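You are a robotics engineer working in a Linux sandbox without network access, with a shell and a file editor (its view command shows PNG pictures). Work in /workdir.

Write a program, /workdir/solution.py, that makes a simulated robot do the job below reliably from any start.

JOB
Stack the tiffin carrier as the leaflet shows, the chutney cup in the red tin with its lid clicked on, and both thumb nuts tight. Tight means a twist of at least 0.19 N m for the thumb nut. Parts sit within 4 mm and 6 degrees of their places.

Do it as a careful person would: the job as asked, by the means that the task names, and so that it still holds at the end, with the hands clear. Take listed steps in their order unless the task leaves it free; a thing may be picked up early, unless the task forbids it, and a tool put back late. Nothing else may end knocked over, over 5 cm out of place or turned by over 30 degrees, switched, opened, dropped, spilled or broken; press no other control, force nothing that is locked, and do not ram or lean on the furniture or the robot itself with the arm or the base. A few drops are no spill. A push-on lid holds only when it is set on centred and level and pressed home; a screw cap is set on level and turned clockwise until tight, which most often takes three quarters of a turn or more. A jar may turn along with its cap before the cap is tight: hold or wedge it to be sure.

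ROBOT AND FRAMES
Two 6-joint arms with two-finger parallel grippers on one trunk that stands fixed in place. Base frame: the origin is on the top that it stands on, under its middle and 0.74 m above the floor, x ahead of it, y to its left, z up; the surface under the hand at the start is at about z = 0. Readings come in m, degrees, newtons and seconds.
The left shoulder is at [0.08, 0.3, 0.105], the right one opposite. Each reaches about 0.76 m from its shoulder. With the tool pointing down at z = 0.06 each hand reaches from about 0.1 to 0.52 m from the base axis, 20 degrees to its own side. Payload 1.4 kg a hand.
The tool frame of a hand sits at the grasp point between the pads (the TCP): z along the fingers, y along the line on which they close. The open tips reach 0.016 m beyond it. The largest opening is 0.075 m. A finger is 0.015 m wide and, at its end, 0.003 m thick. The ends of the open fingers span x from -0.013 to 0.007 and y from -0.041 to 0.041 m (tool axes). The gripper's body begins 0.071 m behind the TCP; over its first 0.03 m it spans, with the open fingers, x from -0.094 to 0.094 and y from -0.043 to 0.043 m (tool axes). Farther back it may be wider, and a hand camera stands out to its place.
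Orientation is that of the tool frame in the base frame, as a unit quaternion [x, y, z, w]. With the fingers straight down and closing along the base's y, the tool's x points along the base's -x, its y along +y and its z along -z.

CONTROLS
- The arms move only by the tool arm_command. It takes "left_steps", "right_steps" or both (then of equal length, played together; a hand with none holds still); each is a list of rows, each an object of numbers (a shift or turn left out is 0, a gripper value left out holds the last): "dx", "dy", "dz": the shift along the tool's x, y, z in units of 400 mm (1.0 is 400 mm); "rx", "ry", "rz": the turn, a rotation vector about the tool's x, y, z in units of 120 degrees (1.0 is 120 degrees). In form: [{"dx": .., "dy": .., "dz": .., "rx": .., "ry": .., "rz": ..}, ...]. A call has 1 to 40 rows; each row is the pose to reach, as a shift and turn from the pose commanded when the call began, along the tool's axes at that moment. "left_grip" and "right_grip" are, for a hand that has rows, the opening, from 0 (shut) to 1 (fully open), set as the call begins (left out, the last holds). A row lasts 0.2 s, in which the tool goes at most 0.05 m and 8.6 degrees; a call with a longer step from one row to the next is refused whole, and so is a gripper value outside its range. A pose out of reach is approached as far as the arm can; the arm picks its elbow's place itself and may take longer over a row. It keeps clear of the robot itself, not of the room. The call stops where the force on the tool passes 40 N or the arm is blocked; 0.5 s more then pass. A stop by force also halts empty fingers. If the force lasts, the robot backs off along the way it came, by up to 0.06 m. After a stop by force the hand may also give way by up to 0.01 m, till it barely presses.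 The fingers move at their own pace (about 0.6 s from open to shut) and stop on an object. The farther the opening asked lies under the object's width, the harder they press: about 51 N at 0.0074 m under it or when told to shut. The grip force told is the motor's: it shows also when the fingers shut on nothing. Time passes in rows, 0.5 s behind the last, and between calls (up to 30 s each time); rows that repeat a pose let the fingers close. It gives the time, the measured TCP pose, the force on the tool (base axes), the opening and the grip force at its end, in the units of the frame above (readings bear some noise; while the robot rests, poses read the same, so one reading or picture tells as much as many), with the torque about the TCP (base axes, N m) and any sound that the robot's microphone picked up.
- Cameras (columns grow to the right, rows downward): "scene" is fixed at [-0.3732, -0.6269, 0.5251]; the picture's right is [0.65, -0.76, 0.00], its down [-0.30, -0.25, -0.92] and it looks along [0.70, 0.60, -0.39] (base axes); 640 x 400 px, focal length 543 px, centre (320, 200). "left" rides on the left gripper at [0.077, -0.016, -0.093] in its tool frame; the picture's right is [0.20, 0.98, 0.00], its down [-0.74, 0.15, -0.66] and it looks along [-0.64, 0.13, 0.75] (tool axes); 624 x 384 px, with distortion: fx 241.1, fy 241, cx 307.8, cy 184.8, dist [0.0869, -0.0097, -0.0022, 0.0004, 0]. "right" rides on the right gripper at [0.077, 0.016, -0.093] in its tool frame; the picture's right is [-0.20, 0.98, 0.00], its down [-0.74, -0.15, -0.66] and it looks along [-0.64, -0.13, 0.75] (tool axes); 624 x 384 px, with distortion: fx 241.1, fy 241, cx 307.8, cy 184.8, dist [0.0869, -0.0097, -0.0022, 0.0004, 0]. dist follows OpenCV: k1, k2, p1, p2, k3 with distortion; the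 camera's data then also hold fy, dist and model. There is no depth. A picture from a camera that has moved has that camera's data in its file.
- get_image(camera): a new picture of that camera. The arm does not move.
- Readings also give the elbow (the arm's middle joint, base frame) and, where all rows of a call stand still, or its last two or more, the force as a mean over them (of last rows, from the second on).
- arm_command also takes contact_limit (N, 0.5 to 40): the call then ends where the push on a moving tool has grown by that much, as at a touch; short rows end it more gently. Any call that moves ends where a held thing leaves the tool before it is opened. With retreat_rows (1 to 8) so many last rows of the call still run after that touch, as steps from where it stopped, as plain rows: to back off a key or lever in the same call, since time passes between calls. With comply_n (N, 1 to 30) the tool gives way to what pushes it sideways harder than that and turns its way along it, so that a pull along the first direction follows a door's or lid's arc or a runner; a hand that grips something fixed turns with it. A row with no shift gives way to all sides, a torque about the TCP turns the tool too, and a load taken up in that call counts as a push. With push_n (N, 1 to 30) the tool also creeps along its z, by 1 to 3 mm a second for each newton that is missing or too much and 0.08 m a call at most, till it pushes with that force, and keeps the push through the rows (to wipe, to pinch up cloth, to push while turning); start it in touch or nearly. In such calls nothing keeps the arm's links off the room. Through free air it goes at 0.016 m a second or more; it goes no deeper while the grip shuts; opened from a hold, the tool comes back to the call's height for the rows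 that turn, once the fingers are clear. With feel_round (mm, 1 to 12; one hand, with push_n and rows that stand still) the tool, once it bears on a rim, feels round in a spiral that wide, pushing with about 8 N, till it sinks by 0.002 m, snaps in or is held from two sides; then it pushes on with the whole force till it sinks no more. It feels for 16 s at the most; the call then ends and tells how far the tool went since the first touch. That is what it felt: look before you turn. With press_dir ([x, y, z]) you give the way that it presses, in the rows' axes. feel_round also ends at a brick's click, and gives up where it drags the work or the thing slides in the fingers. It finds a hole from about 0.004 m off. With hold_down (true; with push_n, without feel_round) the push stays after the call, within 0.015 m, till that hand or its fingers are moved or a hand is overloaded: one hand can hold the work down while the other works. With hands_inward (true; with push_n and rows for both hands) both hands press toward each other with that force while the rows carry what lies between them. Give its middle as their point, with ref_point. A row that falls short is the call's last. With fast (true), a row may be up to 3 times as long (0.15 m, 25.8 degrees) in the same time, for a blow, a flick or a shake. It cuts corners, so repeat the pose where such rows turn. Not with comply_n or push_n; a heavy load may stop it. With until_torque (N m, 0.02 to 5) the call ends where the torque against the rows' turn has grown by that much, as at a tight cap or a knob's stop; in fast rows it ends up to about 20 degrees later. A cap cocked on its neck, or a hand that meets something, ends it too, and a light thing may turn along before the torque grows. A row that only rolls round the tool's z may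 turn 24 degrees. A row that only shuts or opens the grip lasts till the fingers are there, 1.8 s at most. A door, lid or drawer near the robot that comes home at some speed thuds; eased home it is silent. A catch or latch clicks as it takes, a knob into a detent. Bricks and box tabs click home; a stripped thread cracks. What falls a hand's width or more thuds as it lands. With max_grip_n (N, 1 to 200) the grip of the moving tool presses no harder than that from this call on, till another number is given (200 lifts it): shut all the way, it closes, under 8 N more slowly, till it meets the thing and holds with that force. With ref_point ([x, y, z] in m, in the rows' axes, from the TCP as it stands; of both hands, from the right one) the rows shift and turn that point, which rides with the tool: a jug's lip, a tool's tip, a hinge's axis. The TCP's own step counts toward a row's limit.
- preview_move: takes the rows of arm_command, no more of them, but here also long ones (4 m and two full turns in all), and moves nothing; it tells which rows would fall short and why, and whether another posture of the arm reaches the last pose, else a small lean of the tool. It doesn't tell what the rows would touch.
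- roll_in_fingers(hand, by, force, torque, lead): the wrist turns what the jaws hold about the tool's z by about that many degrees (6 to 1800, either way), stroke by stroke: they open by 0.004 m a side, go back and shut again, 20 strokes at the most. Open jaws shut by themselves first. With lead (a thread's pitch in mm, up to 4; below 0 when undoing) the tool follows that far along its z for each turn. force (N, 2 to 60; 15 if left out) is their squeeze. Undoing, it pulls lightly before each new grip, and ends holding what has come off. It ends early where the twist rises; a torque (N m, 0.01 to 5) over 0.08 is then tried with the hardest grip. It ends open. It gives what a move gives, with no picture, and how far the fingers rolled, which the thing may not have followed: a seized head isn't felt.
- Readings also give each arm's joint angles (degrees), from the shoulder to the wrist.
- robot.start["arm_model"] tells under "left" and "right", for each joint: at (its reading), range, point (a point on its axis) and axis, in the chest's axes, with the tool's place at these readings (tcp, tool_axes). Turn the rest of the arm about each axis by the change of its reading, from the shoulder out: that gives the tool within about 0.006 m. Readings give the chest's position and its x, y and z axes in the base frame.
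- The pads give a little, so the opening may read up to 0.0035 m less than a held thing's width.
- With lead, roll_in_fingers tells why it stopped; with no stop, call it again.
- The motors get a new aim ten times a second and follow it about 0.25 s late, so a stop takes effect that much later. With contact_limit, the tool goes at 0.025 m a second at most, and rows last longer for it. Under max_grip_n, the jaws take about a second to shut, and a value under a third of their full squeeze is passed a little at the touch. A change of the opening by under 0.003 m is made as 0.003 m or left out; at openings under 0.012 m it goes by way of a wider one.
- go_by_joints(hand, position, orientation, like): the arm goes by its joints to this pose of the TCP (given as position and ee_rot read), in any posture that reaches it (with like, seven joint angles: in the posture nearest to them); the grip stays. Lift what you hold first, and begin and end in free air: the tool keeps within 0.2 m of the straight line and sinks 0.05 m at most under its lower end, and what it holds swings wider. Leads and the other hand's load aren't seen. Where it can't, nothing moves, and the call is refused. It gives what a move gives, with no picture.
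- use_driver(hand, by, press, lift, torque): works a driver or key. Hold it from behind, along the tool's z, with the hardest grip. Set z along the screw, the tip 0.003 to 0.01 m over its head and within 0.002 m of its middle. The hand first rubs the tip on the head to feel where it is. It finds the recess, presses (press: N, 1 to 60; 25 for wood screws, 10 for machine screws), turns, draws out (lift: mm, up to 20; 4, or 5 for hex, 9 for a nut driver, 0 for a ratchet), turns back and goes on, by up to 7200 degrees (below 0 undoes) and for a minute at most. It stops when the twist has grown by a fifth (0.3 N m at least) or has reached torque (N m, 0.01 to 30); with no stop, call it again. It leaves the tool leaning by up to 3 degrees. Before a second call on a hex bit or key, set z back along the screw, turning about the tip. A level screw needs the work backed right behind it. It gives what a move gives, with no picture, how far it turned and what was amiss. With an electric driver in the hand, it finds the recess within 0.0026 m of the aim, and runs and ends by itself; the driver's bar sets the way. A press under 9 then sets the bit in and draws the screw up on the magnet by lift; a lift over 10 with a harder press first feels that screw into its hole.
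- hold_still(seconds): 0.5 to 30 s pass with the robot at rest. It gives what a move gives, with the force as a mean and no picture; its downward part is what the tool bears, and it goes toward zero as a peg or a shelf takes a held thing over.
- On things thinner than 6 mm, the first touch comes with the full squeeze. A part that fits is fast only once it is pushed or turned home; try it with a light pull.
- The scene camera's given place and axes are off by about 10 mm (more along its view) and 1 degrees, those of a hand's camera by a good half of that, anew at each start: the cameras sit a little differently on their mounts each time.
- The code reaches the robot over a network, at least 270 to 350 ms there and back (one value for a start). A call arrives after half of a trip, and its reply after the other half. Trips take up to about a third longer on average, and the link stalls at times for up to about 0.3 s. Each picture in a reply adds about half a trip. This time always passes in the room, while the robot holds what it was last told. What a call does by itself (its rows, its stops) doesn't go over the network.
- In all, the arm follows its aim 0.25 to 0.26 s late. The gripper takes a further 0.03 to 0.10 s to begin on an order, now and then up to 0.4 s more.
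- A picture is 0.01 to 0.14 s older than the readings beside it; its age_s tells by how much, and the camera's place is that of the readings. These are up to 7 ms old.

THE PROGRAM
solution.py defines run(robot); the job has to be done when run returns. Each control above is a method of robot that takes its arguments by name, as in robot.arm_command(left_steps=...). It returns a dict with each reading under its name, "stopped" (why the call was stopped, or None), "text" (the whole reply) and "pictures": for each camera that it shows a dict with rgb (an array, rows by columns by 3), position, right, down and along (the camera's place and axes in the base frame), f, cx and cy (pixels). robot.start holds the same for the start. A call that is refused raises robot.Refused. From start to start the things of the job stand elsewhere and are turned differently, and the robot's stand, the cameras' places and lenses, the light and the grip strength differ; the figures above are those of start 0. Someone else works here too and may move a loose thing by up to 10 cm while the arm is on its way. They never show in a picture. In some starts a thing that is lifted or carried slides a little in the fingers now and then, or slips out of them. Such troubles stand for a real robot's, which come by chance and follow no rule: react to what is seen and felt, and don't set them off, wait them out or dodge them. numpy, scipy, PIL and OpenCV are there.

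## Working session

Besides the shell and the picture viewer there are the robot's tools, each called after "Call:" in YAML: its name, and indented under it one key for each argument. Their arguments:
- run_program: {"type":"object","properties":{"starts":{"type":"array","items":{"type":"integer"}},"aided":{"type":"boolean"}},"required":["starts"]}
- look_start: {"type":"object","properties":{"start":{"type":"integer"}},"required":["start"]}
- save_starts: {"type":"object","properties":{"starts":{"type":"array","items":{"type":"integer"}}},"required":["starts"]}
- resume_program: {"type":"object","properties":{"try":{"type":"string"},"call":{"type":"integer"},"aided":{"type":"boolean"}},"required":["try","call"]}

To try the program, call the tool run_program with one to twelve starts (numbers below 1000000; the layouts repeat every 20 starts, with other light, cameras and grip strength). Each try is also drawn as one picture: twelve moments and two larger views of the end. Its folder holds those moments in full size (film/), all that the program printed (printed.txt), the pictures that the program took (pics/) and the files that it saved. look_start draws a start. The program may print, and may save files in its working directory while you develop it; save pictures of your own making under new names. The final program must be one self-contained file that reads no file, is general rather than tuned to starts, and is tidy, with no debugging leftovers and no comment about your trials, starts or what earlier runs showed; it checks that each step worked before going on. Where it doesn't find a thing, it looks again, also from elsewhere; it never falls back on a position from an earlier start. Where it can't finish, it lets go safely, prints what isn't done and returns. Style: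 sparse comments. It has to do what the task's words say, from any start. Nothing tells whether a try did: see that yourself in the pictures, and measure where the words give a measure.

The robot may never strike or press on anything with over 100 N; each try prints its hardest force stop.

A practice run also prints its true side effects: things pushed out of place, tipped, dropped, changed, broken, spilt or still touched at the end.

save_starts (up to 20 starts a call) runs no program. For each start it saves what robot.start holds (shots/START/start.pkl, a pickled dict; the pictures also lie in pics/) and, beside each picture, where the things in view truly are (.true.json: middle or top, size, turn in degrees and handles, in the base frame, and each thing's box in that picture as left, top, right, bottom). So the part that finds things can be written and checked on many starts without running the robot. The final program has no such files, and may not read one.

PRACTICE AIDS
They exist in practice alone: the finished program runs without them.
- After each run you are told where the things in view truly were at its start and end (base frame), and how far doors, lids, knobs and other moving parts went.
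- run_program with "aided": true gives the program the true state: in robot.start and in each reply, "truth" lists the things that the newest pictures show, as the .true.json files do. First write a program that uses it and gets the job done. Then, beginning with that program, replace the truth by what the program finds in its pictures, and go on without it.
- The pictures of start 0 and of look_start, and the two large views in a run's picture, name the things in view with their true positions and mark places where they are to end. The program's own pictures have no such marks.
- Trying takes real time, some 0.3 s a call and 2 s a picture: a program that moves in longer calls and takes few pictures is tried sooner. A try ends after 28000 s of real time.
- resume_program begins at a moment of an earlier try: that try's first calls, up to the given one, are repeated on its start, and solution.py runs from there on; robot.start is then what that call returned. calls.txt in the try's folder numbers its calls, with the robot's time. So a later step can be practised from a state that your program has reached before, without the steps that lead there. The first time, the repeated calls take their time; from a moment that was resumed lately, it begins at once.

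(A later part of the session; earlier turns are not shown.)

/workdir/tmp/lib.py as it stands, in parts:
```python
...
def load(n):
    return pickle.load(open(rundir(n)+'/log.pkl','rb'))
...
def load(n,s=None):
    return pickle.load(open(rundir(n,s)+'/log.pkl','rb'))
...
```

```bash
cd /workdir && cut -c1-260 runs/015_start5/trace.txt | grep -v '  play\|  miss' | head -120; cat tmp/tr.sh; ls runs/015_start5
```

```text
   0    0.0 choose first thumb nut [np.float64(0.39), np.float64(2.13)]
   7 1028.5 grasp left first thumb nut off [-0.7 -0.1 -0.1  0.2  0.  -0. ] lean 35 open 41.7 [212.6 135.1   5.1  -0.    0.2] [213, 135, 4, 19, -90, 0]
  10 1033.3 lifted left first thumb nut off [ 0.4 -0.3  0.6  0.6 -0.5 -0.3] lean 35 open 26.1 [211.  137.2  81.5  -0.1   1.4] [212, 137, 79, 94, -90, 0]
  10 1033.3 note sweep -25.0 -135.0
  10 1038.4 TEXT heard: thud
  11 1038.4 short left 0.09624490413767846 21.81948593729631 time_s: 1038.4
left_position: [0.2392, 0.076, 0.2138]
left_ee_rot: [-0.09, 0.952, 0.012, 0.291]
left_contact_force: [0.2, 0.2, -0.7]
left_torque: [-0.01, -0.01, 0.02]
left_opening: 0.0008
left_grip_force: 0.1
left_joint angles: [61.7, -3.5, 0.0, 88.7, 81.4, 121.4, 68.7]
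left_elbow: [0.062, 0.296, 0.3692]
right_position: [0.2154, -0.4321, 0.3038]
right_ee_rot: [0.325, 0.887, -0.113, 0.308]
right_co
  12 1039.4 way the left arm was stopped: stopped in row 10 (left hand): the held thing left the tool; the commanded pose is now the measured one
  14 1044.2 vantage right doubt 0.56 [1 1 1 1] [ 139.7 -207.5   18.9]
  17 1055.9 unseen first thumb nut
  18 1055.9 inspect first thumb nut rel [ -1.2  -9.5 212.5   0.4  -1.3   0.2] sd [4.8 1.8 0.5 2.6 1.8 0.4] keys [  9.6 212.5] | est [226.  -19.1 213.4 -39.2   0.7] [269, 134, 4, 19, -93, 0] | base [295.8 -22.6   0.2  -9.5   0.6] [294, -22, 0, 213, -9, 0]
  20 1062.4 unseen first thumb nut
  21 1062.4 inspect first thumb nut rel [ -0.2  -0.  224.5   0.3  -0.3  -0.2] sd [6.9 5.3 5.  7.5 7.2 0.4] keys [  0.2 224.5] | est [232.8 -12.4 225.4 -39.6   0.3] [269, 134, 4, 19, -93, 0] | base [295.7 -22.5   0.2  -9.4   0.6] [294, -22, 0, 213, -9, 0]
  24 1068.2 inspect first thumb nut rel [ -7.3   2.3 218.2 -22.3  10.   -0. ] sd [3.7 2.8 0.5 1.4 1.6 0.3] keys [  7.6 218.2] | est [228.7  -6.1 219.2 -41.4  24.9] [269, 134, 4, 19, -93, 0] | base [295.6 -22.5   0.2  -9.4   0.7] [294, -22, 0, 213, -9, 0]
  26 1076.5 unseen first thumb nut
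  27 1076.5 inspect first thumb nut rel [ -0.3   1.8 217.8   0.4  -0.2   0.1] sd [6.2 5.7 5.  7.1 7.2 0.4] keys [  1.8 217.8] | est [233.6 -10.9 218.7 -39.3   0.5] [269, 134, 4, 19, -93, 0] | base [295.5 -22.5   0.2  -9.5   0.7] [294, -22, 0, 213, -9, 0]
  27 1076.5 vantage right doubt 0.47 [1 1 1 1] [ 164.3 -133.6   20.6]
  30 1081.3 inspect first thumb nut rel [-21.1  13.6 225.4   2.   -2.5   0.2] sd [1.1 1.  0.3 0.9 0.9 0.4] keys [ 25.1 225.4] | est [225.1  11.5 226.4 -39.3   2.6] [269, 134, 4, 19, -93, 0] | base [295.4 -22.5   0.2  -9.5   0.6] [294, -22, 0, 213, -9, 0]
  32 1088.4 jump left first thumb nut [-4.2  3.8  6.4  2.  -2.5 -0. ] 0.31 0.77
  33 1088.4 inspect first thumb nut rel [ -4.5   1.7 225.4   1.9  -2.7   0. ] sd [1.2 0.9 0.2 0.8 0.8 0.4] keys [  4.8 225.4] | est [230.3  -8.1 226.3 -39.6   2.6] [269, 134, 4, 19, -93, 0] | base [295.3 -22.5   0.2  -9.6   0.6] [294, -22, 0, 213, -9, 0]
  35 1094.5 jump left first thumb nut [-0.6  1.3  6.8  2.3 -2.5 -0. ] 0.26 0.8
  36 1094.5 inspect first thumb nut rel [ -3.7   1.5 225.4   2.2  -2.4  -0.1] sd [1.  0.8 0.2 0.8 0.8 0.4] keys [  4.  225.4] | est [230.8  -8.7 226.3 -39.7   2.6] [269, 134, 4, 19, -93, 0] | base [295.3 -22.5   0.2  -9.6   0.6] [294, -22, 0, 213, -9, 0]
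  38 1100.2 jump left first thumb nut [-0.3  0.9  6.6  2.3 -2.6  0. ] 0.28 0.79
  39 1100.2 inspect first thumb nut rel [  1.9  -0.3 224.8   2.1  -3.    0.3] sd [1.  0.8 0.2 0.8 0.8 0.4] keys [  1.9 224.8] | est [233.9 -13.7 225.7 -39.4   3.1] [269, 134, 4, 19, -93, 0] | base [295.4 -22.5   0.2  -9.6   0.6] [294, -22, 0, 213, -9, 0]
  41 1105.9 jump left first thumb nut [ 0.2  0.3  7.   2.4 -2.6  0. ] 0.31 0.8
  42 1105.9 inspect first thumb nut rel [ -0.9  -0.4 224.9   2.2  -2.7  -0.1] sd [1.  0.8 0.2 0.8 0.8 0.4] keys [  0.9 224.9] | est [231.8 -12.  225.8 -39.7   2.9] [269, 134, 4, 19, -93, 0] | base [295.4 -22.5   0.2  -9.6   0.6] [294, -22, 0, 213, -9, 0]
  44 1111.5 jump left first thumb nut [ 1.1 -0.1  6.6  2.2 -2.4  0. ] 0.35 0.8
  45 1111.5 inspect first thumb nut rel [ -0.5   0.8 225.2   2.1  -2.6   0.3] sd [1.  0.9 0.2 0.8 0.8 0.4] keys [  1.  225.2] | est [232.9 -11.3 226.1 -39.3   2.8] [269, 134, 4, 19, -93, 0] | base [295.5 -22.5   0.2  -9.6   0.6] [294, -22, 0, 213, -9, 0]
  48 1116.5 inspect first thumb nut rel [ -1.3  -0.7 210.5   3.3  -3.2   0.2] sd [0.8 0.6 0.2 0.7 0.7 0.4] keys [  1.5 210.5] | est [231.1 -12.  211.5 -39.5   4. ] [269, 134, 4, 19, -93, 0] | base [295.4 -22.6   0.2  -9.6   0.6] [294, -22, 0, 213, -9, 0]
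  51 1120.4 inspect first thumb nut rel [ -1.3  -1.  208.5   3.9  -4.3   0.2] sd [0.7 0.6 0.2 0.7 0.6 0.4] keys [  1.7 208.5] | est [230.9 -12.2 209.5 -39.6   5.2] [269, 134, 4, 19, -93, 0] | base [295.4 -22.6   0.2  -9.6   0.6] [294, -22, 0, 213, -9, 0]
  51 1120.4 SNAP nut on 475
  52 1128.4 note turned 0 [-2.8  2.2 -3.8] [ 0.   -0.05  0.07] 0.0008 0.1
  56 1135.4 inspect first thumb nut rel [  -2.8    0.2  203.4   -1.4    0.4 -105.2] sd [1.1 1.  1.3 0.7 0.7 0.4] keys [  2.8 203.4] | est [ 231.8  -10.3  204.3 -144.7    1.9] [269, 134, 4, 19, -93, 0] | base [296.8 -22.6   0.2  -9.6   0.6] [296, -22, 0, 213, -
  60 1149.2 note turned 1 [-2.9  2.3 -3.1] [ 0.   -0.1   0.09] 0.0 4.9
  64 1156.2 inspect first thumb nut rel [  -2.9    0.1  203.4   -1.4    0.4 -105.2] sd [1.2 1.1 1.6 0.8 0.8 0.4] keys [  2.9 203.4] | est [ 234.8  -11.4  204.3 -144.6    1.9] [269, 134, 4, 19, -93, 0] | base [299.9 -23.5   0.2  -9.4   0.6] [299, -23, 0, 213, -
  68 1169.7 note turned 2 [-2.9  2.2 -3.2] [-0.03 -0.07  0.07] 0.0 8.3
  72 1176.8 inspect first thumb nut rel [  -2.9    0.1  203.3   -1.4    0.4 -105.2] sd [1.2 1.1 1.9 0.8 0.8 0.4] keys [  2.9 203.3] | est [ 241.6  -14.7  204.2 -143.9    1.9] [269, 134, 4, 19, -93, 0] | base [306.9 -26.    0.1  -8.7   0.6] [306, -26, 0, 213, -
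  76 1190.3 note turned 3 [-1.9  2.2 -3.4] [-0.03 -0.02  0.08] 0.0 3.2
  79 1197.2 jump left frame [ 2.8 -1.  -0.1  0.   0.2  2. ] 0.39 0.63
  80 1197.2 inspect first thumb nut rel [  -2.9    0.1  203.4   -1.4    0.4 -105.2] sd [1.2 1.2 2.1 0.9 0.9 0.4] keys [  2.9 203.4] | est [ 249.8  -21.1  204.1 -140.8    1.9] [269, 134, 4, 19, -93, 0] | base [315.5 -29.   -0.   -5.6   0.6] [315, -30, 0, 213, -
  84 1210.9 note turned 4 [-3.4  2.9 -2.3] [-0.01 -0.06  0.06] 0.0 6.5
  88 1217.8 inspect first thumb nut rel [  -2.9    0.   203.3   -1.4    0.4 -105.2] sd [1.3 1.2 2.4 0.9 0.9 0.4] keys [  2.9 203.3] | est [ 259.2  -24.7  204.1 -140.6    1.9] [269, 134, 4, 19, -93, 0] | base [325.1 -32.    0.1  -5.4   0.6] [324, -33, 0, 213, -
  89 1220.7 short left 0.018906724553086205 2.2143439778745875 time_s: 1220.7
left_position: [0.2598, -0.056, 0.1842]
left_ee_rot: [0.094, 0.955, 0.058, 0.274]
left_contact_force: [-5.2, 5.8, -4.0]
left_torque: [-0.05, -0.05, 0.06]
left_opening: 0.0359
left_grip_force: 0.1
left_joint angles: [68.5, 30.8, 0.0, 52.5, 87.4, 121.3, 54.7]
left_elbow: [0.117, 0.1558, 0.3321]
left hand out of reach, approached as far as the arm can: row 1 (row 1: the arm would meet 
  91 1222.8 short left 0.02583309203198489 4.087102584237391 time_s: 1222.8
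left_position: [0.2597, -0.0562, 0.1844]
left_ee_rot: [0.094, 0.956, 0.059, 0.273]
left_contact_force: [-5.1, 3.6, -2.8]
left_torque: [-0.04, -0.08, 0.12]
left_opening: 0.0359
left_grip_force: 0.0
left_joint angles: [68.5, 30.8, 0.0, 52.4, 87.4, 121.2, 54.6]
left_elbow: [0.1171, 0.1561, 0.332]
left hand out of reach, approached as far as the arm can: row 1 (row 1: the arm would meet
  92 1223.9 Traceback (most recent call last):
  File "solution.py", line 1689, in run
    try: main(LG)
         ~~~~^^^^
  File "solution.py", line 1741, in main
    arm.nudge(step.place(h,sp[0])@inv(local),.001)
    ~~~~~~~~~^^^^^^^^^^^^^^^^^^^^^^^^^^^^^^^^^^^^^
  File "solution.py", line 1219, in nudge
    self.play(np.array([np.where(np.abs(goal - self.q) < 0.08, self.q, goal)] * 3))
    ~~~~~~~~~^^^^^^^^^^^^^^^^^^^^^^^^^^^^^^^^^^^^^^^^^^^^^^^^^^^^^^^^^^^^^^^^^^^^^^
  File "solution.py", line 1179, in play
    self.send(forward(self.side, np.array(aims)), opening, **options)
    ~~~~~~~~~^^^^^^^^^^^^^^^^^^^^^^^^^^^^^^^^^^^^^^^^^^^^^^^^^^^^^^^^
  File "solution.py", line 1163, in send
    self.take(self.robot.arm_command(**options))
    ~~~~~~~~~^^^^^^^^^^^^^^^^^^^^^^^^^^^^^^^^^^^
  File "solution.py", line 1136, in take
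    raise Setback("the %s arm was stopped: %s" % (self.side, reading["stopped"] or "out of reach"))
<run_path>.Setback: the left arm was stopped: out of reach
# tr.sh run start [grep pattern] [tail n] [width]
grep -E "${3:-.}" runs/$(printf %03d $1)_start$2/trace.txt | grep -v "^ *File\|^    [ a-zA-Z~^]" | sed 's/  */ /g; s/\[ /[/g; s/ \]/]/g' | tail -${4:-40} | cut -c1-${5:-240}
calls.txt
dots.pkl
film
film.png
fits.pkl
log.pkl
pics
printed.txt
snap_475.pkl
solution.py
trace.txt
```

View /workdir/runs/015_start5/film.png

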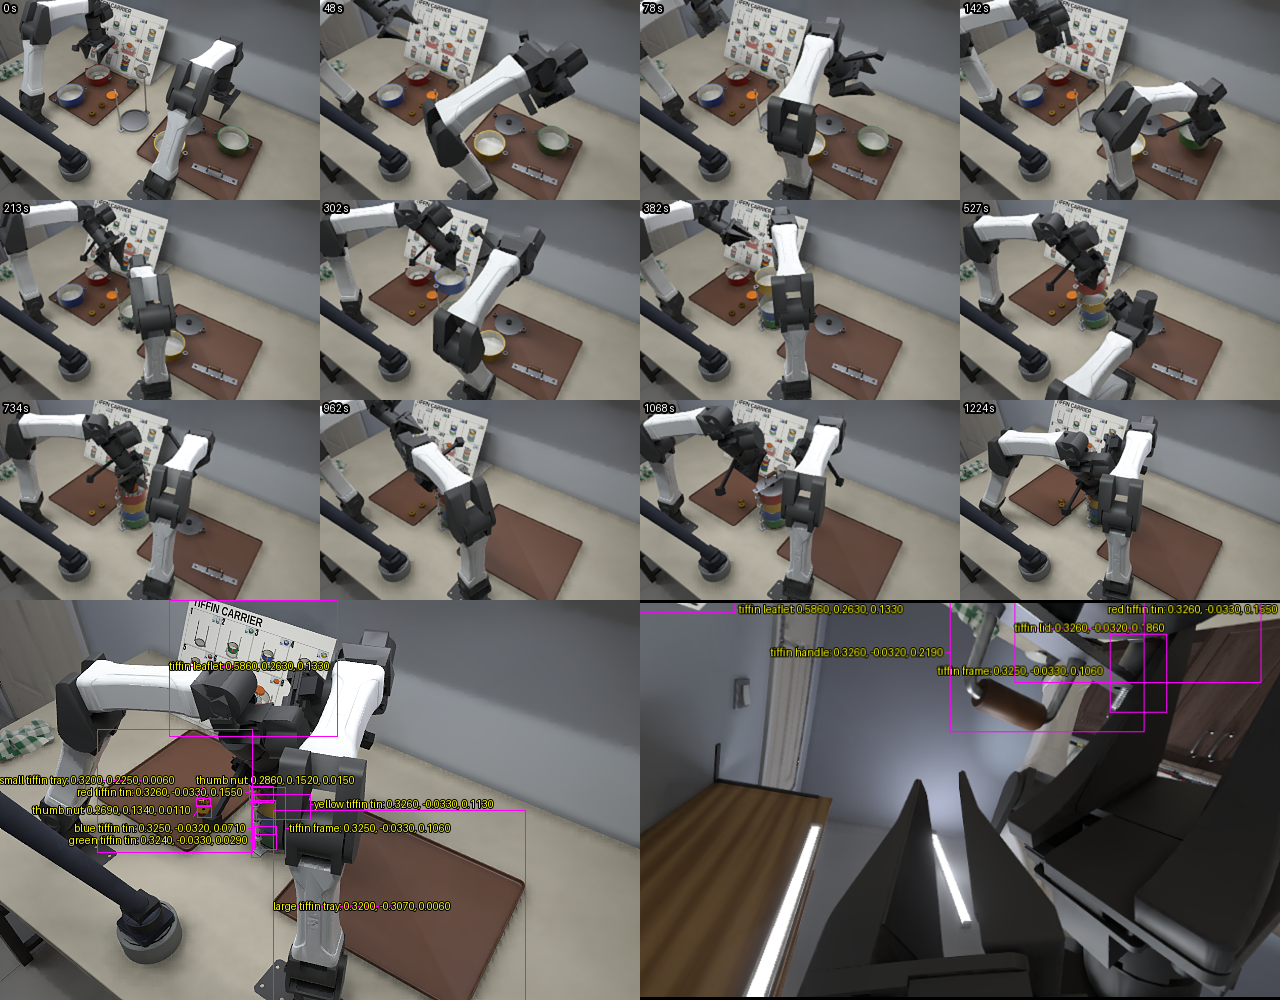

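```bash
cd /workdir && export OMP_NUM_THREADS=1; cat tmp/lib.py; python - <<'E'
import pickle,numpy as np
np.set_printoptions(precision=3,suppress=True,linewidth=200)
L=pickle.load(open('runs/015_start5/log.pkl','rb'))
for i in (8,9,10,11):
    n,k,r,_=L[i]
    print(i,n,r.get('time_s'),r.get('left_position'),r.get('left_opening'),r.get('left_grip_force'),r.get('stopped'),r.get('heard'))
    if n=='arm_command' and i==11:
        print(np.array([[s[a] for a in ('dx','dy','dz','rx','ry','rz')] for s in k['left_steps']])*[400,400,400,120,120,120])
for i,(n,k,r,_) in enumerate(L):
    for t in r.get('truth') or []:
        if t['name']=='thumb nut' and abs(t['centre'][0]-.269)>.004 and i>10: print(i,t);break
E
sed -n 420,440p runs/015_start5/calls.txt | cut -c1-200; ls runs/015_start5/film
```

```text
import pickle,cv2,numpy as np,glob,sys
np.set_printoptions(precision=4,suppress=True,linewidth=200)
def rundir(n):
    return glob.glob(f'/workdir/runs/{int(n):03d}_*')[0]
def load(n):
    return pickle.load(open(rundir(n)+'/log.pkl','rb'))
def pics(n):
    out=[];last=None
    for i,(name,k,r,note) in enumerate(load(n)):
        if 'left_position' in r:last=r
        for c,p in (r.get('pictures') or {}).items():
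            p=dict(p)
            if p['rgb'].ndim<3:p['rgb']=cv2.imdecode(p['rgb'],1)
            p.update(cam=c,call=i,reading=last,truth=r.get('truth'),note=note);out.append(p)
    return out
def sheet(ims,cols,path='/workdir/tmp/a.png',scale=1):
    h=max(i.shape[0] for i in ims);w=max(i.shape[1] for i in ims)
    S=np.zeros((h*((len(ims)+cols-1)//cols),w*cols,3),np.uint8)
    for k,i in enumerate(ims):S[k//cols*h:k//cols*h+i.shape[0],k%cols*w:k%cols*w+i.shape[1]]=i
    if scale!=1:S=cv2.resize(S,None,fx=scale,fy=scale,interpolation=cv2.INTER_CUBIC if scale>1 else cv2.INTER_AREA)
    cv2.imwrite(path,S[:,:,::-1])
def use(*names):
    for n in names: exec(compile(open(f'/workdir/src/{n}.py').read(),f'/workdir/src/{n}.py','exec'),globals())
def rundir(n,s=None):
    return sorted(glob.glob(f'/workdir/runs/{int(n):03d}_start'+('*' if s is None else str(s))))[0]
def starts(n):
    return sorted(int(d.split('start')[-1]) for d in glob.glob(f'/workdir/runs/{int(n):03d}_start*'))
def load(n,s=None):
    return pickle.load(open(rundir(n,s)+'/log.pkl','rb'))
def pics(n,s=None):
    out=[];last=None
    for i,(name,k,r,note) in enumerate(load(n,s)):
        if 'left_position' in r:last=r
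        for c,p in (r.get('pictures') or {}).items():
            p=dict(p)
            if p['rgb'].ndim<3:p['rgb']=cv2.imdecode(p['rgb'],1)
            p.update(cam=c,call=i,reading=last,truth=r.get('truth'),note=note);out.append(p)
    return out
def stated(p):
    return pose(Rotation.from_matrix(np.c_[p['right'],p['down'],p['along']]).as_matrix(),p['position'])
def dots(im,uv,col,s=1,r=0):
    for u in np.asarray(uv).reshape(-1,2):
        c=((u+.5)*s-.5)
        if np.abs(c).max()<1e4: cv2.circle(im,tuple((c*16).astype(int).tolist()),int(r*16)+6,col,-1,cv2.LINE_AA,4)
def big(rgb,s=2,gamma=.7):
    return cv2.resize((255*(rgb/255.)**gamma).astype(np.uint8),None,fx=s,fy=s,interpolation=cv2.INTER_CUBIC)
8 arm_command 1030.6 [0.2059, 0.1373, 0.0216] 0.0261 10.6 None None
9 arm_command 1033.3 [0.2049, 0.1389, 0.0971] 0.0261 10.9 None None
10 get_image None None None None None None
11 arm_command 1038.4 [0.2392, 0.076, 0.2138] 0.0008 0.1 stopped in row 10 (left hand): the held thing left the tool; the commanded pose is now the measured one thud
[[   3.858    1.113    2.333   -1.543    0.892    2.351]
 [   1.903   -1.705   -0.982   -1.129    0.985    3.015]
 [  -0.96    -5.736   -5.78    -0.519    1.107    3.951]
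 [  -5.101  -11.482  -12.594    0.38     1.246    5.173]
 [ -10.787  -19.006  -21.746    1.61     1.378    6.681]
 [ -18.139  -28.225  -33.3      3.213    1.46     8.421]
 [ -27.112  -38.678  -47.053    5.176    1.441   10.32 ]
 [ -37.477  -49.678  -62.541    7.444    1.272   12.29 ]
 [ -48.828  -60.469  -79.085    9.92     0.923   14.233]
 [ -60.621  -70.384  -95.881   12.486    0.388   16.052]
 [ -72.244  -78.968 -112.105   15.015   -0.3     17.663]
 [ -82.096  -90.612 -128.508   18.44    -0.776   18.298]
 [ -67.053 -109.942 -136.278   21.223   -0.611   22.284]
 [ -55.606 -119.896 -139.596   22.105   -0.261   25.809]
 [ -46.117 -127.491 -142.175   22.795   -0.011   28.536]
 [ -38.813 -132.972 -144.063   23.301    0.159   30.526]
 [ -33.545 -136.731 -145.376   23.656    0.272   31.917]
 [ -29.821 -139.269 -146.282   23.91     0.351   32.917]
 [ -27.096 -141.266 -146.929   24.039    0.384   33.38 ]
 [ -27.096 -141.266 -146.929   24.039    0.384   33.38 ]]
11 {'name': 'thumb nut', 'centre': [0.286, 0.152, 0.015], 'size': [0.027, 0.026, 0.014], 'yaw': 103.0, 'tilt': 36, 'foot_top_z': [-0.002, 0.031]}
12 {'name': 'thumb nut', 'centre': [0.286, 0.152, 0.015], 'size': [0.027, 0.026, 0.014], 'yaw': 103.0, 'tilt': 36, 'foot_top_z': [-0.002, 0.031]}
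13 {'name': 'thumb nut', 'centre': [0.286, 0.152, 0.015], 'size': [0.027, 0.026, 0.014], 'yaw': 103.0, 'tilt': 36, 'foot_top_z': [-0.002, 0.031]}
14 {'name': 'thumb nut', 'centre': [0.286, 0.152, 0.015], 'size': [0.027, 0.026, 0.014], 'yaw': 103.0, 'tilt': 36, 'foot_top_z': [-0.002, 0.031]}
15 {'name': 'thumb nut', 'centre': [0.286, 0.152, 0.015], 'size': [0.027, 0.026, 0.014], 'yaw': 103.0, 'tilt': 36, 'foot_top_z': [-0.002, 0.031]}
16 {'name': 'thumb nut', 'centre': [0.286, 0.152, 0.015], 'size': [0.027, 0.026, 0.014], 'yaw': 103.0, 'tilt': 36, 'foot_top_z': [-0.002, 0.031]}
17 {'name': 'thumb nut', 'centre': [0.286, 0.152, 0.015], 'size': [0.027, 0.026, 0.014], 'yaw': 103.0, 'tilt': 36, 'foot_top_z': [-0.002, 0.031]}
18 {'name': 'thumb nut', 'centre': [0.286, 0.152, 0.015], 'size': [0.027, 0.026, 0.014], 'yaw': 103.0, 'tilt': 36, 'foot_top_z': [-0.002, 0.031]}
19 {'name': 'thumb nut', 'centre': [0.286, 0.152, 0.015], 'size': [0.027, 0.026, 0.014], 'yaw': 103.0, 'tilt': 36, 'foot_top_z': [-0.002, 0.031]}
20 {'name': 'thumb nut', 'centre': [0.286, 0.152, 0.015], 'size': [0.027, 0.026, 0.014], 'yaw': 103.0, 'tilt': 36, 'foot_top_z': [-0.002, 0.031]}
21 {'name': 'thumb nut', 'centre': [0.286, 0.152, 0.015], 'size': [0.027, 0.026, 0.014], 'yaw': 103.0, 'tilt': 36, 'foot_top_z': [-0.002, 0.031]}
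22 {'name': 'thumb nut', 'centre': [0.286, 0.152, 0.015], 'size': [0.027, 0.026, 0.014], 'yaw': 103.0, 'tilt': 36, 'foot_top_z': [-0.002, 0.031]}
23 {'name': 'thumb nut', 'centre': [0.286, 0.152, 0.015], 'size': [0.027, 0.026, 0.014], 'yaw': 103.0, 'tilt': 36, 'foot_top_z': [-0.002, 0.031]}
24 {'name': 'thumb nut', 'centre': [0.286, 0.152, 0.015], 'size': [0.027, 0.026, 0.014], 'yaw': 103.0, 'tilt': 36, 'foot_top_z': [-0.002, 0.031]}
25 {'name': 'thumb nut', 'centre': [0.286, 0.152, 0.015], 'size': [0.027, 0.026, 0.014], 'yaw': 103.0, 'tilt': 36, 'foot_top_z': [-0.002, 0.031]}
26 {'name': 'thumb nut', 'centre': [0.286, 0.152, 0.015], 'size': [0.027, 0.026, 0.014], 'yaw': 103.0, 'tilt': 36, 'foot_top_z': [-0.002, 0.031]}
27 {'name': 'thumb nut', 'centre': [0.286, 0.152, 0.015], 'size': [0.027, 0.026, 0.014], 'yaw': 103.0, 'tilt': 36, 'foot_top_z': [-0.002, 0.031]}
28 {'name': 'thumb nut', 'centre': [0.286, 0.152, 0.015], 'size': [0.027, 0.026, 0.014], 'yaw': 103.0, 'tilt': 36, 'foot_top_z': [-0.002, 0.031]}
29 {'name': 'thumb nut', 'centre': [0.286, 0.152, 0.015], 'size': [0.027, 0.026, 0.014], 'yaw': 103.0, 'tilt': 36, 'foot_top_z': [-0.002, 0.031]}
30 {'name': 'thumb nut', 'centre': [0.286, 0.152, 0.015], 'size': [0.027, 0.026, 0.014], 'yaw': 103.0, 'tilt': 36, 'foot_top_z': [-0.002, 0.031]}
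31 {'name': 'thumb nut', 'centre': [0.286, 0.152, 0.015], 'size': [0.027, 0.026, 0.014], 'yaw': 103.0, 'tilt': 36, 'foot_top_z': [-0.002, 0.031]}
32 {'name': 'thumb nut', 'centre': [0.286, 0.152, 0.015], 'size': [0.027, 0.026, 0.014], 'yaw': 103.0, 'tilt': 36, 'foot_top_z': [-0.002, 0.031]}
33 {'name': 'thumb nut', 'centre': [0.286, 0.152, 0.015], 'size': [0.027, 0.026, 0.014], 'yaw': 103.0, 'tilt': 36, 'foot_top_z': [-0.002, 0.031]}
34 {'name': 'thumb nut', 'centre': [0.286, 0.152, 0.015], 'size': [0.027, 0.026, 0.014], 'yaw': 103.0, 'tilt': 36, 'foot_top_z': [-0.002, 0.031]}
35 {'name': 'thumb nut', 'centre': [0.286, 0.152, 0.015], 'size': [0.027, 0.026, 0.014], 'yaw': 103.0, 'tilt': 36, 'foot_top_z': [-0.002, 0.031]}
36 {'name': 'thumb nut', 'centre': [0.286, 0.152, 0.015], 'size': [0.027, 0.026, 0.014], 'yaw': 103.0, 'tilt': 36, 'foot_top_z': [-0.002, 0.031]}
37 {'name': 'thumb nut', 'centre': [0.286, 0.152, 0.015], 'size': [0.027, 0.026, 0.014], 'yaw': 103.0, 'tilt': 36, 'foot_top_z': [-0.002, 0.031]}
38 {'name': 'thumb nut', 'centre': [0.286, 0.152, 0.015], 'size': [0.027, 0.026, 0.014], 'yaw': 103.0, 'tilt': 36, 'foot_top_z': [-0.002, 0.031]}
39 {'name': 'thumb nut', 'centre': [0.286, 0.152, 0.015], 'size': [0.027, 0.026, 0.014], 'yaw': 103.0, 'tilt': 36, 'foot_top_z': [-0.002, 0.031]}
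40 {'name': 'thumb nut', 'centre': [0.286, 0.152, 0.015], 'size': [0.027, 0.026, 0.014], 'yaw': 103.0, 'tilt': 36, 'foot_top_z': [-0.002, 0.031]}
41 {'name': 'thumb nut', 'centre': [0.286, 0.152, 0.015], 'size': [0.027, 0.026, 0.014], 'yaw': 103.0, 'tilt': 36, 'foot_top_z': [-0.002, 0.031]}
42 {'name': 'thumb nut', 'centre': [0.286, 0.152, 0.015], 'size': [0.027, 0.026, 0.014], 'yaw': 103.0, 'tilt': 36, 'foot_top_z': [-0.002, 0.031]}
43 {'name': 'thumb nut', 'centre': [0.286, 0.152, 0.015], 'size': [0.027, 0.026, 0.014], 'yaw': 103.0, 'tilt': 36, 'foot_top_z': [-0.002, 0.031]}
44 {'name': 'thumb nut', 'centre': [0.286, 0.152, 0.015], 'size': [0.027, 0.026, 0.014], 'yaw': 103.0, 'tilt': 36, 'foot_top_z': [-0.002, 0.031]}
45 {'name': 'thumb nut', 'centre': [0.286, 0.152, 0.015], 'size': [0.027, 0.026, 0.014], 'yaw': 103.0, 'tilt': 36, 'foot_top_z': [-0.002, 0.031]}
46 {'name': 'thumb nut', 'centre': [0.286, 0.152, 0.015], 'size': [0.027, 0.026, 0.014], 'yaw': 103.0, 'tilt': 36, 'foot_top_z': [-0.002, 0.031]}
47 {'name': 'thumb nut', 'centre': [0.286, 0.152, 0.015], 'size': [0.027, 0.026, 0.014], 'yaw': 103.0, 'tilt': 36, 'foot_top_z': [-0.002, 0.031]}
48 {'name': 'thumb nut', 'centre': [0.286, 0.152, 0.015], 'size': [0.027, 0.026, 0.014], 'yaw': 103.0, 'tilt': 36, 'foot_top_z': [-0.002, 0.031]}
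49 {'name': 'thumb nut', 'centre': [0.286, 0.152, 0.015], 'size': [0.027, 0.026, 0.014], 'yaw': 103.0, 'tilt': 36, 'foot_top_z': [-0.002, 0.031]}
50 {'name': 'thumb nut', 'centre': [0.286, 0.152, 0.015], 'size': [0.027, 0.026, 0.014], 'yaw': 103.0, 'tilt': 36, 'foot_top_z': [-0.002, 0.031]}
51 {'name': 'thumb nut', 'centre': [0.286, 0.152, 0.015], 'size': [0.027, 0.026, 0.014], 'yaw': 103.0, 'tilt': 36, 'foot_top_z': [-0.002, 0.031]}
52 {'name': 'thumb nut', 'centre': [0.286, 0.152, 0.015], 'size': [0.027, 0.026, 0.014], 'yaw': 103.0, 'tilt': 36, 'foot_top_z': [-0.002, 0.031]}
53 {'name': 'thumb nut', 'centre': [0.286, 0.152, 0.015], 'size': [0.027, 0.026, 0.014], 'yaw': 103.0, 'tilt': 36, 'foot_top_z': [-0.002, 0.031]}
54 {'name': 'thumb nut', 'centre': [0.286, 0.152, 0.015], 'size': [0.027, 0.026, 0.014], 'yaw': 103.0, 'tilt': 36, 'foot_top_z': [-0.002, 0.031]}
55 {'name': 'thumb nut', 'centre': [0.286, 0.152, 0.015], 'size': [0.027, 0.026, 0.014], 'yaw': 103.0, 'tilt': 36, 'foot_top_z': [-0.002, 0.031]}
56 {'name': 'thumb nut', 'centre': [0.286, 0.152, 0.015], 'size': [0.027, 0.026, 0.014], 'yaw': 103.0, 'tilt': 36, 'foot_top_z': [-0.002, 0.031]}
57 {'name': 'thumb nut', 'centre': [0.286, 0.152, 0.015], 'size': [0.027, 0.026, 0.014], 'yaw': 103.0, 'tilt': 36, 'foot_top_z': [-0.002, 0.031]}
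58 {'name': 'thumb nut', 'centre': [0.286, 0.152, 0.015], 'size': [0.027, 0.026, 0.014], 'yaw': 103.0, 'tilt': 36, 'foot_top_z': [-0.002, 0.031]}
59 {'name': 'thumb nut', 'centre': [0.286, 0.152, 0.015], 'size': [0.027, 0.026, 0.014], 'yaw': 103.0, 'tilt': 36, 'foot_top_z': [-0.002, 0.031]}
60 {'name': 'thumb nut', 'centre': [0.286, 0.152, 0.015], 'size': [0.027, 0.026, 0.014], 'yaw': 103.0, 'tilt': 36, 'foot_top_z': [-0.002, 0.031]}
61 {'name': 'thumb nut', 'centre': [0.286, 0.152, 0.015], 'size': [0.027, 0.026, 0.014], 'yaw': 103.0, 'tilt': 36, 'foot_top_z': [-0.002, 0.031]}
62 {'name': 'thumb nut', 'centre': [0.286, 0.152, 0.015], 'size': [0.027, 0.026, 0.014], 'yaw': 103.0, 'tilt': 36, 'foot_top_z': [-0.002, 0.031]}
63 {'name': 'thumb nut', 'centre': [0.286, 0.152, 0.015], 'size': [0.027, 0.026, 0.014], 'yaw': 103.0, 'tilt': 36, 'foot_top_z': [-0.002, 0.031]}
64 {'name': 'thumb nut', 'centre': [0.286, 0.152, 0.015], 'size': [0.027, 0.026, 0.014], 'yaw': 103.0, 'tilt': 36, 'foot_top_z': [-0.002, 0.031]}
65 {'name': 'thumb nut', 'centre': [0.286, 0.152, 0.015], 'size': [0.027, 0.026, 0.014], 'yaw': 103.0, 'tilt': 36, 'foot_top_z': [-0.002, 0.031]}
66 {'name': 'thumb nut', 'centre': [0.286, 0.152, 0.015], 'size': [0.027, 0.026, 0.014], 'yaw': 103.0, 'tilt': 36, 'foot_top_z': [-0.002, 0.031]}
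67 {'name': 'thumb nut', 'centre': [0.286, 0.152, 0.015], 'size': [0.027, 0.026, 0.014], 'yaw': 103.0, 'tilt': 36, 'foot_top_z': [-0.002, 0.031]}
68 {'name': 'thumb nut', 'centre': [0.286, 0.152, 0.015], 'size': [0.027, 0.026, 0.014], 'yaw': 103.0, 'tilt': 36, 'foot_top_z': [-0.002, 0.031]}
69 {'name': 'thumb nut', 'centre': [0.286, 0.152, 0.015], 'size': [0.027, 0.026, 0.014], 'yaw': 103.0, 'tilt': 36, 'foot_top_z': [-0.002, 0.031]}
70 {'name': 'thumb nut', 'centre': [0.286, 0.152, 0.015], 'size': [0.027, 0.026, 0.014], 'yaw': 103.0, 'tilt': 36, 'foot_top_z': [-0.002, 0.031]}
71 {'name': 'thumb nut', 'centre': [0.286, 0.152, 0.015], 'size': [0.027, 0.026, 0.014], 'yaw': 103.0, 'tilt': 36, 'foot_top_z': [-0.002, 0.031]}
72 {'name': 'thumb nut', 'centre': [0.286, 0.152, 0.015], 'size': [0.027, 0.026, 0.014], 'yaw': 103.0, 'tilt': 36, 'foot_top_z': [-0.002, 0.031]}
73 {'name': 'thumb nut', 'centre': [0.286, 0.152, 0.015], 'size': [0.027, 0.026, 0.014], 'yaw': 103.0, 'tilt': 36, 'foot_top_z': [-0.002, 0.031]}
74 {'name': 'thumb nut', 'centre': [0.286, 0.152, 0.015], 'size': [0.027, 0.026, 0.014], 'yaw': 103.0, 'tilt': 36, 'foot_top_z': [-0.002, 0.031]}
75 {'name': 'thumb nut', 'centre': [0.286, 0.152, 0.015], 'size': [0.027, 0.026, 0.014], 'yaw': 103.0, 'tilt': 36, 'foot_top_z': [-0.002, 0.031]}
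76 {'name': 'thumb nut', 'centre': [0.286, 0.152, 0.015], 'size': [0.027, 0.026, 0.014], 'yaw': 103.0, 'tilt': 36, 'foot_top_z': [-0.002, 0.031]}
77 {'name': 'thumb nut', 'centre': [0.286, 0.152, 0.015], 'size': [0.027, 0.026, 0.014], 'yaw': 103.0, 'tilt': 36, 'foot_top_z': [-0.002, 0.031]}
78 {'name': 'thumb nut', 'centre': [0.286, 0.152, 0.015], 'size': [0.027, 0.026, 0.014], 'yaw': 103.0, 'tilt': 36, 'foot_top_z': [-0.002, 0.031]}
79 {'name': 'thumb nut', 'centre': [0.286, 0.152, 0.015], 'size': [0.027, 0.026, 0.014], 'yaw': 103.0, 'tilt': 36, 'foot_top_z': [-0.002, 0.031]}
80 {'name': 'thumb nut', 'centre': [0.286, 0.152, 0.015], 'size': [0.027, 0.026, 0.014], 'yaw': 103.0, 'tilt': 36, 'foot_top_z': [-0.002, 0.031]}
81 {'name': 'thumb nut', 'centre': [0.286, 0.152, 0.015], 'size': [0.027, 0.026, 0.014], 'yaw': 103.0, 'tilt': 36, 'foot_top_z': [-0.002, 0.031]}
82 {'name': 'thumb nut', 'centre': [0.286, 0.152, 0.015], 'size': [0.027, 0.026, 0.014], 'yaw': 103.0, 'tilt': 36, 'foot_top_z': [-0.002, 0.031]}
83 {'name': 'thumb nut', 'centre': [0.286, 0.152, 0.015], 'size': [0.027, 0.026, 0.014], 'yaw': 103.0, 'tilt': 36, 'foot_top_z': [-0.002, 0.031]}
84 {'name': 'thumb nut', 'centre': [0.286, 0.152, 0.015], 'size': [0.027, 0.026, 0.014], 'yaw': 103.0, 'tilt': 36, 'foot_top_z': [-0.002, 0.031]}
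85 {'name': 'thumb nut', 'centre': [0.286, 0.152, 0.015], 'size': [0.027, 0.026, 0.014], 'yaw': 103.0, 'tilt': 36, 'foot_top_z': [-0.002, 0.031]}
86 {'name': 'thumb nut', 'centre': [0.286, 0.152, 0.015], 'size': [0.027, 0.026, 0.014], 'yaw': 103.0, 'tilt': 36, 'foot_top_z': [-0.002, 0.031]}
87 {'name': 'thumb nut', 'centre': [0.286, 0.152, 0.015], 'size': [0.027, 0.026, 0.014], 'yaw': 103.0, 'tilt': 36, 'foot_top_z': [-0.002, 0.031]}
88 {'name': 'thumb nut', 'centre': [0.286, 0.152, 0.015], 'size': [0.027, 0.026, 0.014], 'yaw': 103.0, 'tilt': 36, 'foot_top_z': [-0.002, 0.031]}
89 {'name': 'thumb nut', 'centre': [0.286, 0.152, 0.015], 'size': [0.027, 0.026, 0.014], 'yaw': 103.0, 'tilt': 36, 'foot_top_z': [-0.002, 0.031]}
90 {'name': 'thumb nut', 'centre': [0.286, 0.152, 0.015], 'size': [0.027, 0.026, 0.014], 'yaw': 103.0, 'tilt': 36, 'foot_top_z': [-0.002, 0.031]}
91 {'name': 'thumb nut', 'centre': [0.286, 0.152, 0.015], 'size': [0.027, 0.026, 0.014], 'yaw': 103.0, 'tilt': 36, 'foot_top_z': [-0.002, 0.031]}
92 {'name': 'thumb nut', 'centre': [0.286, 0.152, 0.015], 'size': [0.027, 0.026, 0.014], 'yaw': 103.0, 'tilt': 36, 'foot_top_z': [-0.002, 0.031]}
420 996.3 s get_image
421 998.3 s arm_command
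422 1000.2 s arm_command
423 1000.6 s get_image
424 1001.7 s get_image
425 1008.1 s arm_command
426 1013.0 s arm_command
427 1020.0 s arm_command
428 1020.3 s get_image
429 1025.3 s arm_command
430 1025.7 s get_image
431 1028.5 s arm_command
432 1030.6 s arm_command
433 1033.3 s arm_command
434 1033.6 s get_image
435 1038.4 s arm_command
436 1039.4 s go_by_joints
437 1041.1 s arm_command
438 1044.2 s arm_command
439 1052.2 s arm_command
440 1055.9 s arm_command
00_0s.png
01_48s.png
02_78s.png
03_142s.png
04_213s.png
05_302s.png
06_382s.png
07_527s.png
08_734s.png
09_962s.png
10_1068s.png
11_1224s.png
```

```bash
cd /workdir && export OMP_NUM_THREADS=1; cat tmp/ed.py; for s in 5 7 1 3; do sh tmp/tr.sh 14 $s 'lifted' 10 130; done; cat src/kin.py | sed -n 1,173p
```

```text
def sub(f,old,new,count=1):
    p='/workdir/src/'+f+'.py';s=open(p).read();assert old in s,(f,old);open(p,'w').write(s.replace(old,new) if count==0 else s.replace(old,new,count))
def between(f,a,b,new):
    p='/workdir/src/'+f+'.py';s=open(p).read();i=s.index(a);j=s.index(b,i+1) if b else len(s);open(p,'w').write(s[:i]+new+s[j:])
 42 142.0 lifted right green tin off [-0.2 1.5 1.4 0. -0. -0.8] lean 30 open 2.7 [389.1 -396.2 53.2 -85.8 1.3] [389, -395, 52, 103
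 85 247.7 lifted left blue tin off [0.1 -1.4 1.7 -1.5 0.5 1.5] lean 40 open 3.1 [223.6 267.9 63.4 -22.1 3.8] [224, 270, 56, 116, 1
 130 352.5 lifted right yellow tin off [-1.9 1.7 0.5 1.1 1.2 -1.3] lean 30 open 2.0 [242.4 -226.9 52.8 87.3 1.1] [241, -226, 50, 1
 171 453.5 lifted left red tin off [0.2 0.3 -1.4 0.8 -0.1 1.1] lean 35 open 2.3 [387.3 271.1 52.9 -82.5 1.5] [388, 270, 51, 102, -
 230 581.1 lifted left chutney cup off [4.3 -0.7 -1.2 -0.5 -2.7 0.2] lean 30 open 42.1 [400.9 153.1 69. 0.1 3.] [400, 154, 68, 93,
 278 688.3 lifted left cup lid off [1.6 -0.6 0.5 -0.4 -0.7 0.4] lean 30 open 49.9 [340.6 143. 78.7 0.2 1.9] [340, 143, 78, 89, -73
 349 845.7 lifted right tiffin lid off [-0.1 0.9 0.8 0.4 -0.3 -0.2] lean 35 open 20.7 [388.3 -220. 71.5 87.3 1.1] [387, -219, 72, 
 385 928.1 lifted right handle off [-0.6 0.6 2.2 0.3 -0. 1.6] lean 38 open 12.9 [246.9 -400. 62.7 100.5 2.] [246, -400, 62, 103, -
 44 140.4 lifted right green tin off [1.8 1.1 -0. 0.7 0.3 1.2] lean 45 open 3.8 [386.5 -513.8 52.4 -85. 1.8] [385, -516, 48, 100, 
 85 242.4 lifted left blue tin off [1.1 -2.1 0.3 -2.9 0.5 0.4] lean 45 open 3.4 [248.1 173.2 61.3 82.9 3.1] [247, 173, 57, 111, -9
 136 358.7 lifted right yellow tin off [1.4 1.5 1.3 2.6 0.3 -0.1] lean 35 open 3.1 [248.6 -408.8 54.5 78.5 1.5] [246, -408, 51, 10
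 187 474.1 lifted left red tin off [1.1 -1.5 -2.3 -3. -0. -3.3] lean 45 open 2.9 [392.2 173.4 52.9 -88.4 1.1] [390, 174, 52, 101, 
 241 596.5 lifted right chutney cup off [3.4 0.9 0.7 -0.3 -2.8 -0.1] lean 30 open 43.4 [441.8 26.4 62.3 -0. 4.7] [438, 28, 62, 87,
 295 719.6 lifted right cup lid off [1. 0.8 -0.7 -0.2 -1.7 -0.4] lean 30 open 50.0 [335.7 30.4 69.5 -0.1 2.7] [332, 31, 68, 81, -9
 359 856.0 lifted right tiffin lid off [1. 0.6 -0.1 0. -0.1 0.8] lean 35 open 20.5 [411.2 -352.1 68.6 -0.5 1.1] [410, -351, 68, 94
 402 952.1 lifted right handle off [-0.5 1. 1.1 -0.3 -0.8 -0.5] lean 27 open 13.1 [235.2 -546.5 61.1 136.3 2.4] [237, -547, 56, 99
 46 149.6 lifted right green tin off [1.5 1.5 1.2 2.4 0.3 -1.1] lean 35 open 2.9 [427.4 -465. 54.8 -88.8 1.2] [427, -462, 53, 106,
 43 137.8 lifted right green tin off [0.1 -0.1 -0.3 -0.5 -0. 0.5] lean 30 open 2.4 [441.5 -478.6 51.2 -84.1 0.9] [441, -479, 50, 1
 87 242.0 lifted left blue tin off [2.2 0.4 0.8 2.7 0. 0.6] lean 40 open 3.4 [295. 210.9 60.8 -95.9 1.1] [292, 213, 59, 110, -96, 
 135 355.0 lifted right yellow tin off [-0.6 0.1 -0.2 0.1 0. 1.4] lean 30 open 2.6 [292.8 -306.5 53.7 -90.4 1.1] [291, -306, 53, 1
 187 477.9 lifted left red tin off [2.1 0.2 0.7 0.9 0.1 0.9] lean 40 open 3.6 [435.3 203.1 54.5 -86.6 0.9] [433, 203, 54, 102, -87
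 240 608.0 lifted right chutney cup off [0.6 0.6 -1.3 0.5 -2. -0.1] lean 30 open 42.5 [457.9 65.7 84.3 0.2 1.9] [455, 67, 86, 112,
import os
import time

os.environ.setdefault("OMP_NUM_THREADS", "1")

import cv2
import numpy as np
from scipy import ndimage, sparse, spatial
from scipy.spatial.transform import Rotation

cv2.setNumThreads(1)

SIDES = ("left", "right")
SIGN = {"left": 1.0, "right": -1.0}
UP = np.array([0.0, 0.0, 1.0])
rad, deg, norm, inv = np.radians, np.degrees, np.linalg.norm, np.linalg.inv


# ---------------------------------------------------------------- poses

def pose(rot=None, at=None):
    T = np.eye(4)
    if rot is not None:
        T[:3, :3] = rot
    if at is not None:
        T[:3, 3] = at
    return T


def shift(x, y, z):
    T = np.zeros(np.broadcast(x, y, z).shape + (4, 4)) + np.eye(4)
    T[..., 0, 3], T[..., 1, 3], T[..., 2, 3] = x, y, z
    return T


def turn(axis, angle):
    i, j = ((1, 2), (2, 0), (0, 1))["xyz".index(axis)]
    c, s = np.cos(rad(angle)), np.sin(rad(angle))
    T = np.zeros(np.shape(angle) + (4, 4)) + np.eye(4)
    T[..., i, i], T[..., i, j], T[..., j, i], T[..., j, j] = c, -s, s, c
    return T


def apply(T, points):
    return np.asarray(points) @ T[..., :3, :3].swapaxes(-1, -2) + (T[:3, 3] if T.ndim == 2 else T[..., None, :3, 3])


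def twist(v):
    return pose(cv2.Rodrigues(np.array(v[3:6], float))[0], v[:3])


def untwist(T):
    return np.r_[T[:3, 3], Rotation.from_matrix(T[:3, :3]).as_rotvec()]


def adjoint(T):
    R = T[:3, :3]
    return np.block([[R, np.cross(T[:3, 3], R.T).T], [np.zeros((3, 3)), R]])


def spread_of(across, up, tilt, yaw):
    """Standard deviations of a pose, from millimetres and degrees."""
    return np.r_[across / 1000, across / 1000, up / 1000, rad([tilt, tilt, yaw])]


def blend(A, B, t):
    return A @ twist(untwist(inv(A) @ B) * t)


def gap(A, B):
    v = untwist(inv(A) @ B)
    return norm(v[:3]), deg(norm(v[3:]))


def wrap(angle, period=360.0):
    return (angle + period / 2) % period - period / 2


def yaw_of(T):
    return deg(np.arctan2(T[1, 0], T[0, 0]))


def tilt_of(T):
    return deg(np.arccos(np.clip(T[2, 2], -1, 1)))


def standing(x, y, z, yaw=0.0):
    return shift(x, y, z) @ turn("z", yaw)


def unit(v):
    return np.asarray(v, float) / norm(v)


def raised(T, by):
    return shift(0, 0, by) @ T


def leaning(lean):
    """Fingers down, leaning toward x about the line on which they close."""
    return turn("y", 180 - lean)


# ---------------------------------------------------------------- arm kinematics

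UPPER_ARM, FOREARM, WRIST = 0.264, (-0.06, 0.0, 0.245), 0.074
WRIST_TO_TCP = np.array([0.044, 0.0, 0.166])
JOINT_LOW = np.array([-148.0, -88.0, 2.0, -88.0, -88.0, -118.0])
JOINT_HIGH = np.array([148.0, 118.0, 175.0, 88.0, 88.0, 118.0])


def arm_root(side):
    return np.array([0.06, 0.3 * SIGN[side], 0.105])


def links(side, q):
    shoulder = shift(*arm_root(side)) @ turn("z", q[..., 0]) @ shift(0.02, 0, 0) @ turn("y", q[..., 1])
    elbow = shoulder @ shift(0, 0, UPPER_ARM) @ turn("y", q[..., 2])
    pitch = elbow @ shift(*FOREARM) @ turn("y", q[..., 3])
    wrist = pitch @ shift(0, 0, WRIST) @ turn("x", q[..., 4])
    return shoulder, elbow, pitch, wrist, wrist @ turn("z", q[..., 5]) @ shift(*WRIST_TO_TCP)


def forward(side, q):
    return links(side, q)[-1]


def inverse(side, T):
    """Joint angles of one tool pose or of a stack of them; NaN where out of reach."""
    R = T[..., :3, :3]
    w = T[..., :3, 3] - R @ WRIST_TO_TCP - arm_root(side)
    q0 = np.arctan2(w[..., 1], w[..., 0])
    c, s = np.cos(q0)[..., None], np.sin(q0)[..., None]
    out, across, up = c * R[..., 0, :] + s * R[..., 1, :], c * R[..., 1, :] - s * R[..., 0, :], R[..., 2, :]
    q4 = -np.arcsin(np.clip(across[..., 2], -1, 1))
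    q5 = np.arctan2(across[..., 0], across[..., 1])
    pitch = np.arctan2(out[..., 2], up[..., 2]) % (2 * np.pi)
    x = np.hypot(w[..., 0], w[..., 1]) - 0.02 - WRIST * np.sin(pitch)
    z = w[..., 2] - WRIST * np.cos(pitch)
    fore = norm(FOREARM)
    cosine = (x * x + z * z - UPPER_ARM ** 2 - fore ** 2) / (2 * UPPER_ARM * fore)
    bend = np.arccos(np.where(np.abs(cosine) <= 1, cosine, np.nan))
    q1 = np.arctan2(x, z) - np.arctan2(fore * np.sin(bend), UPPER_ARM + fore * np.cos(bend))
    q2 = bend - np.arctan2(FOREARM[0], FOREARM[2])
    return deg(np.stack([q0, q1, q2, pitch - q1 - q2, q4, q5], -1))


def joint_rates(side, q):
    """The twist of the tool, in its own frame, for a radian of each joint."""
    back = inv(forward(side, q))
    return np.array([untwist(back @ T) for T in forward(side, q + deg(1e-5) * np.eye(6))]).T / 1e-5


def burden(side, q):
    """The torque of the arm's own weight on each joint."""
    chain, torque = links(side, q), np.zeros(q.shape)
    masses = zip(chain, ((0, 0, 0.13), (-0.03, 0, 0.12), (0, 0, 0.05), (0, 0, 0.06)), (15, 10, 4.4, 8.8))
    for i, (link, middle, weight) in enumerate(masses):
        for j in range(i + 1):
            arm, axis = link @ (*middle, 1) - chain[j][..., 3], chain[j][..., int(j < 3)]
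            torque[..., j + 1] += weight * (arm[..., 0] * axis[..., 1] - arm[..., 1] * axis[..., 0])
    return torque


def joint_margin(q):
    room = np.minimum(q - JOINT_LOW, JOINT_HIGH - q)
    room[..., 2] = np.minimum(room[..., 2], q[..., 2] - 25)
    return np.nan_to_num(room.min(-1), nan=-90.0)


def read_pose(side, reading):
    return pose(Rotation.from_quat(reading[side + "_ee_rot"]).as_matrix(), reading[side + "_position"])
```

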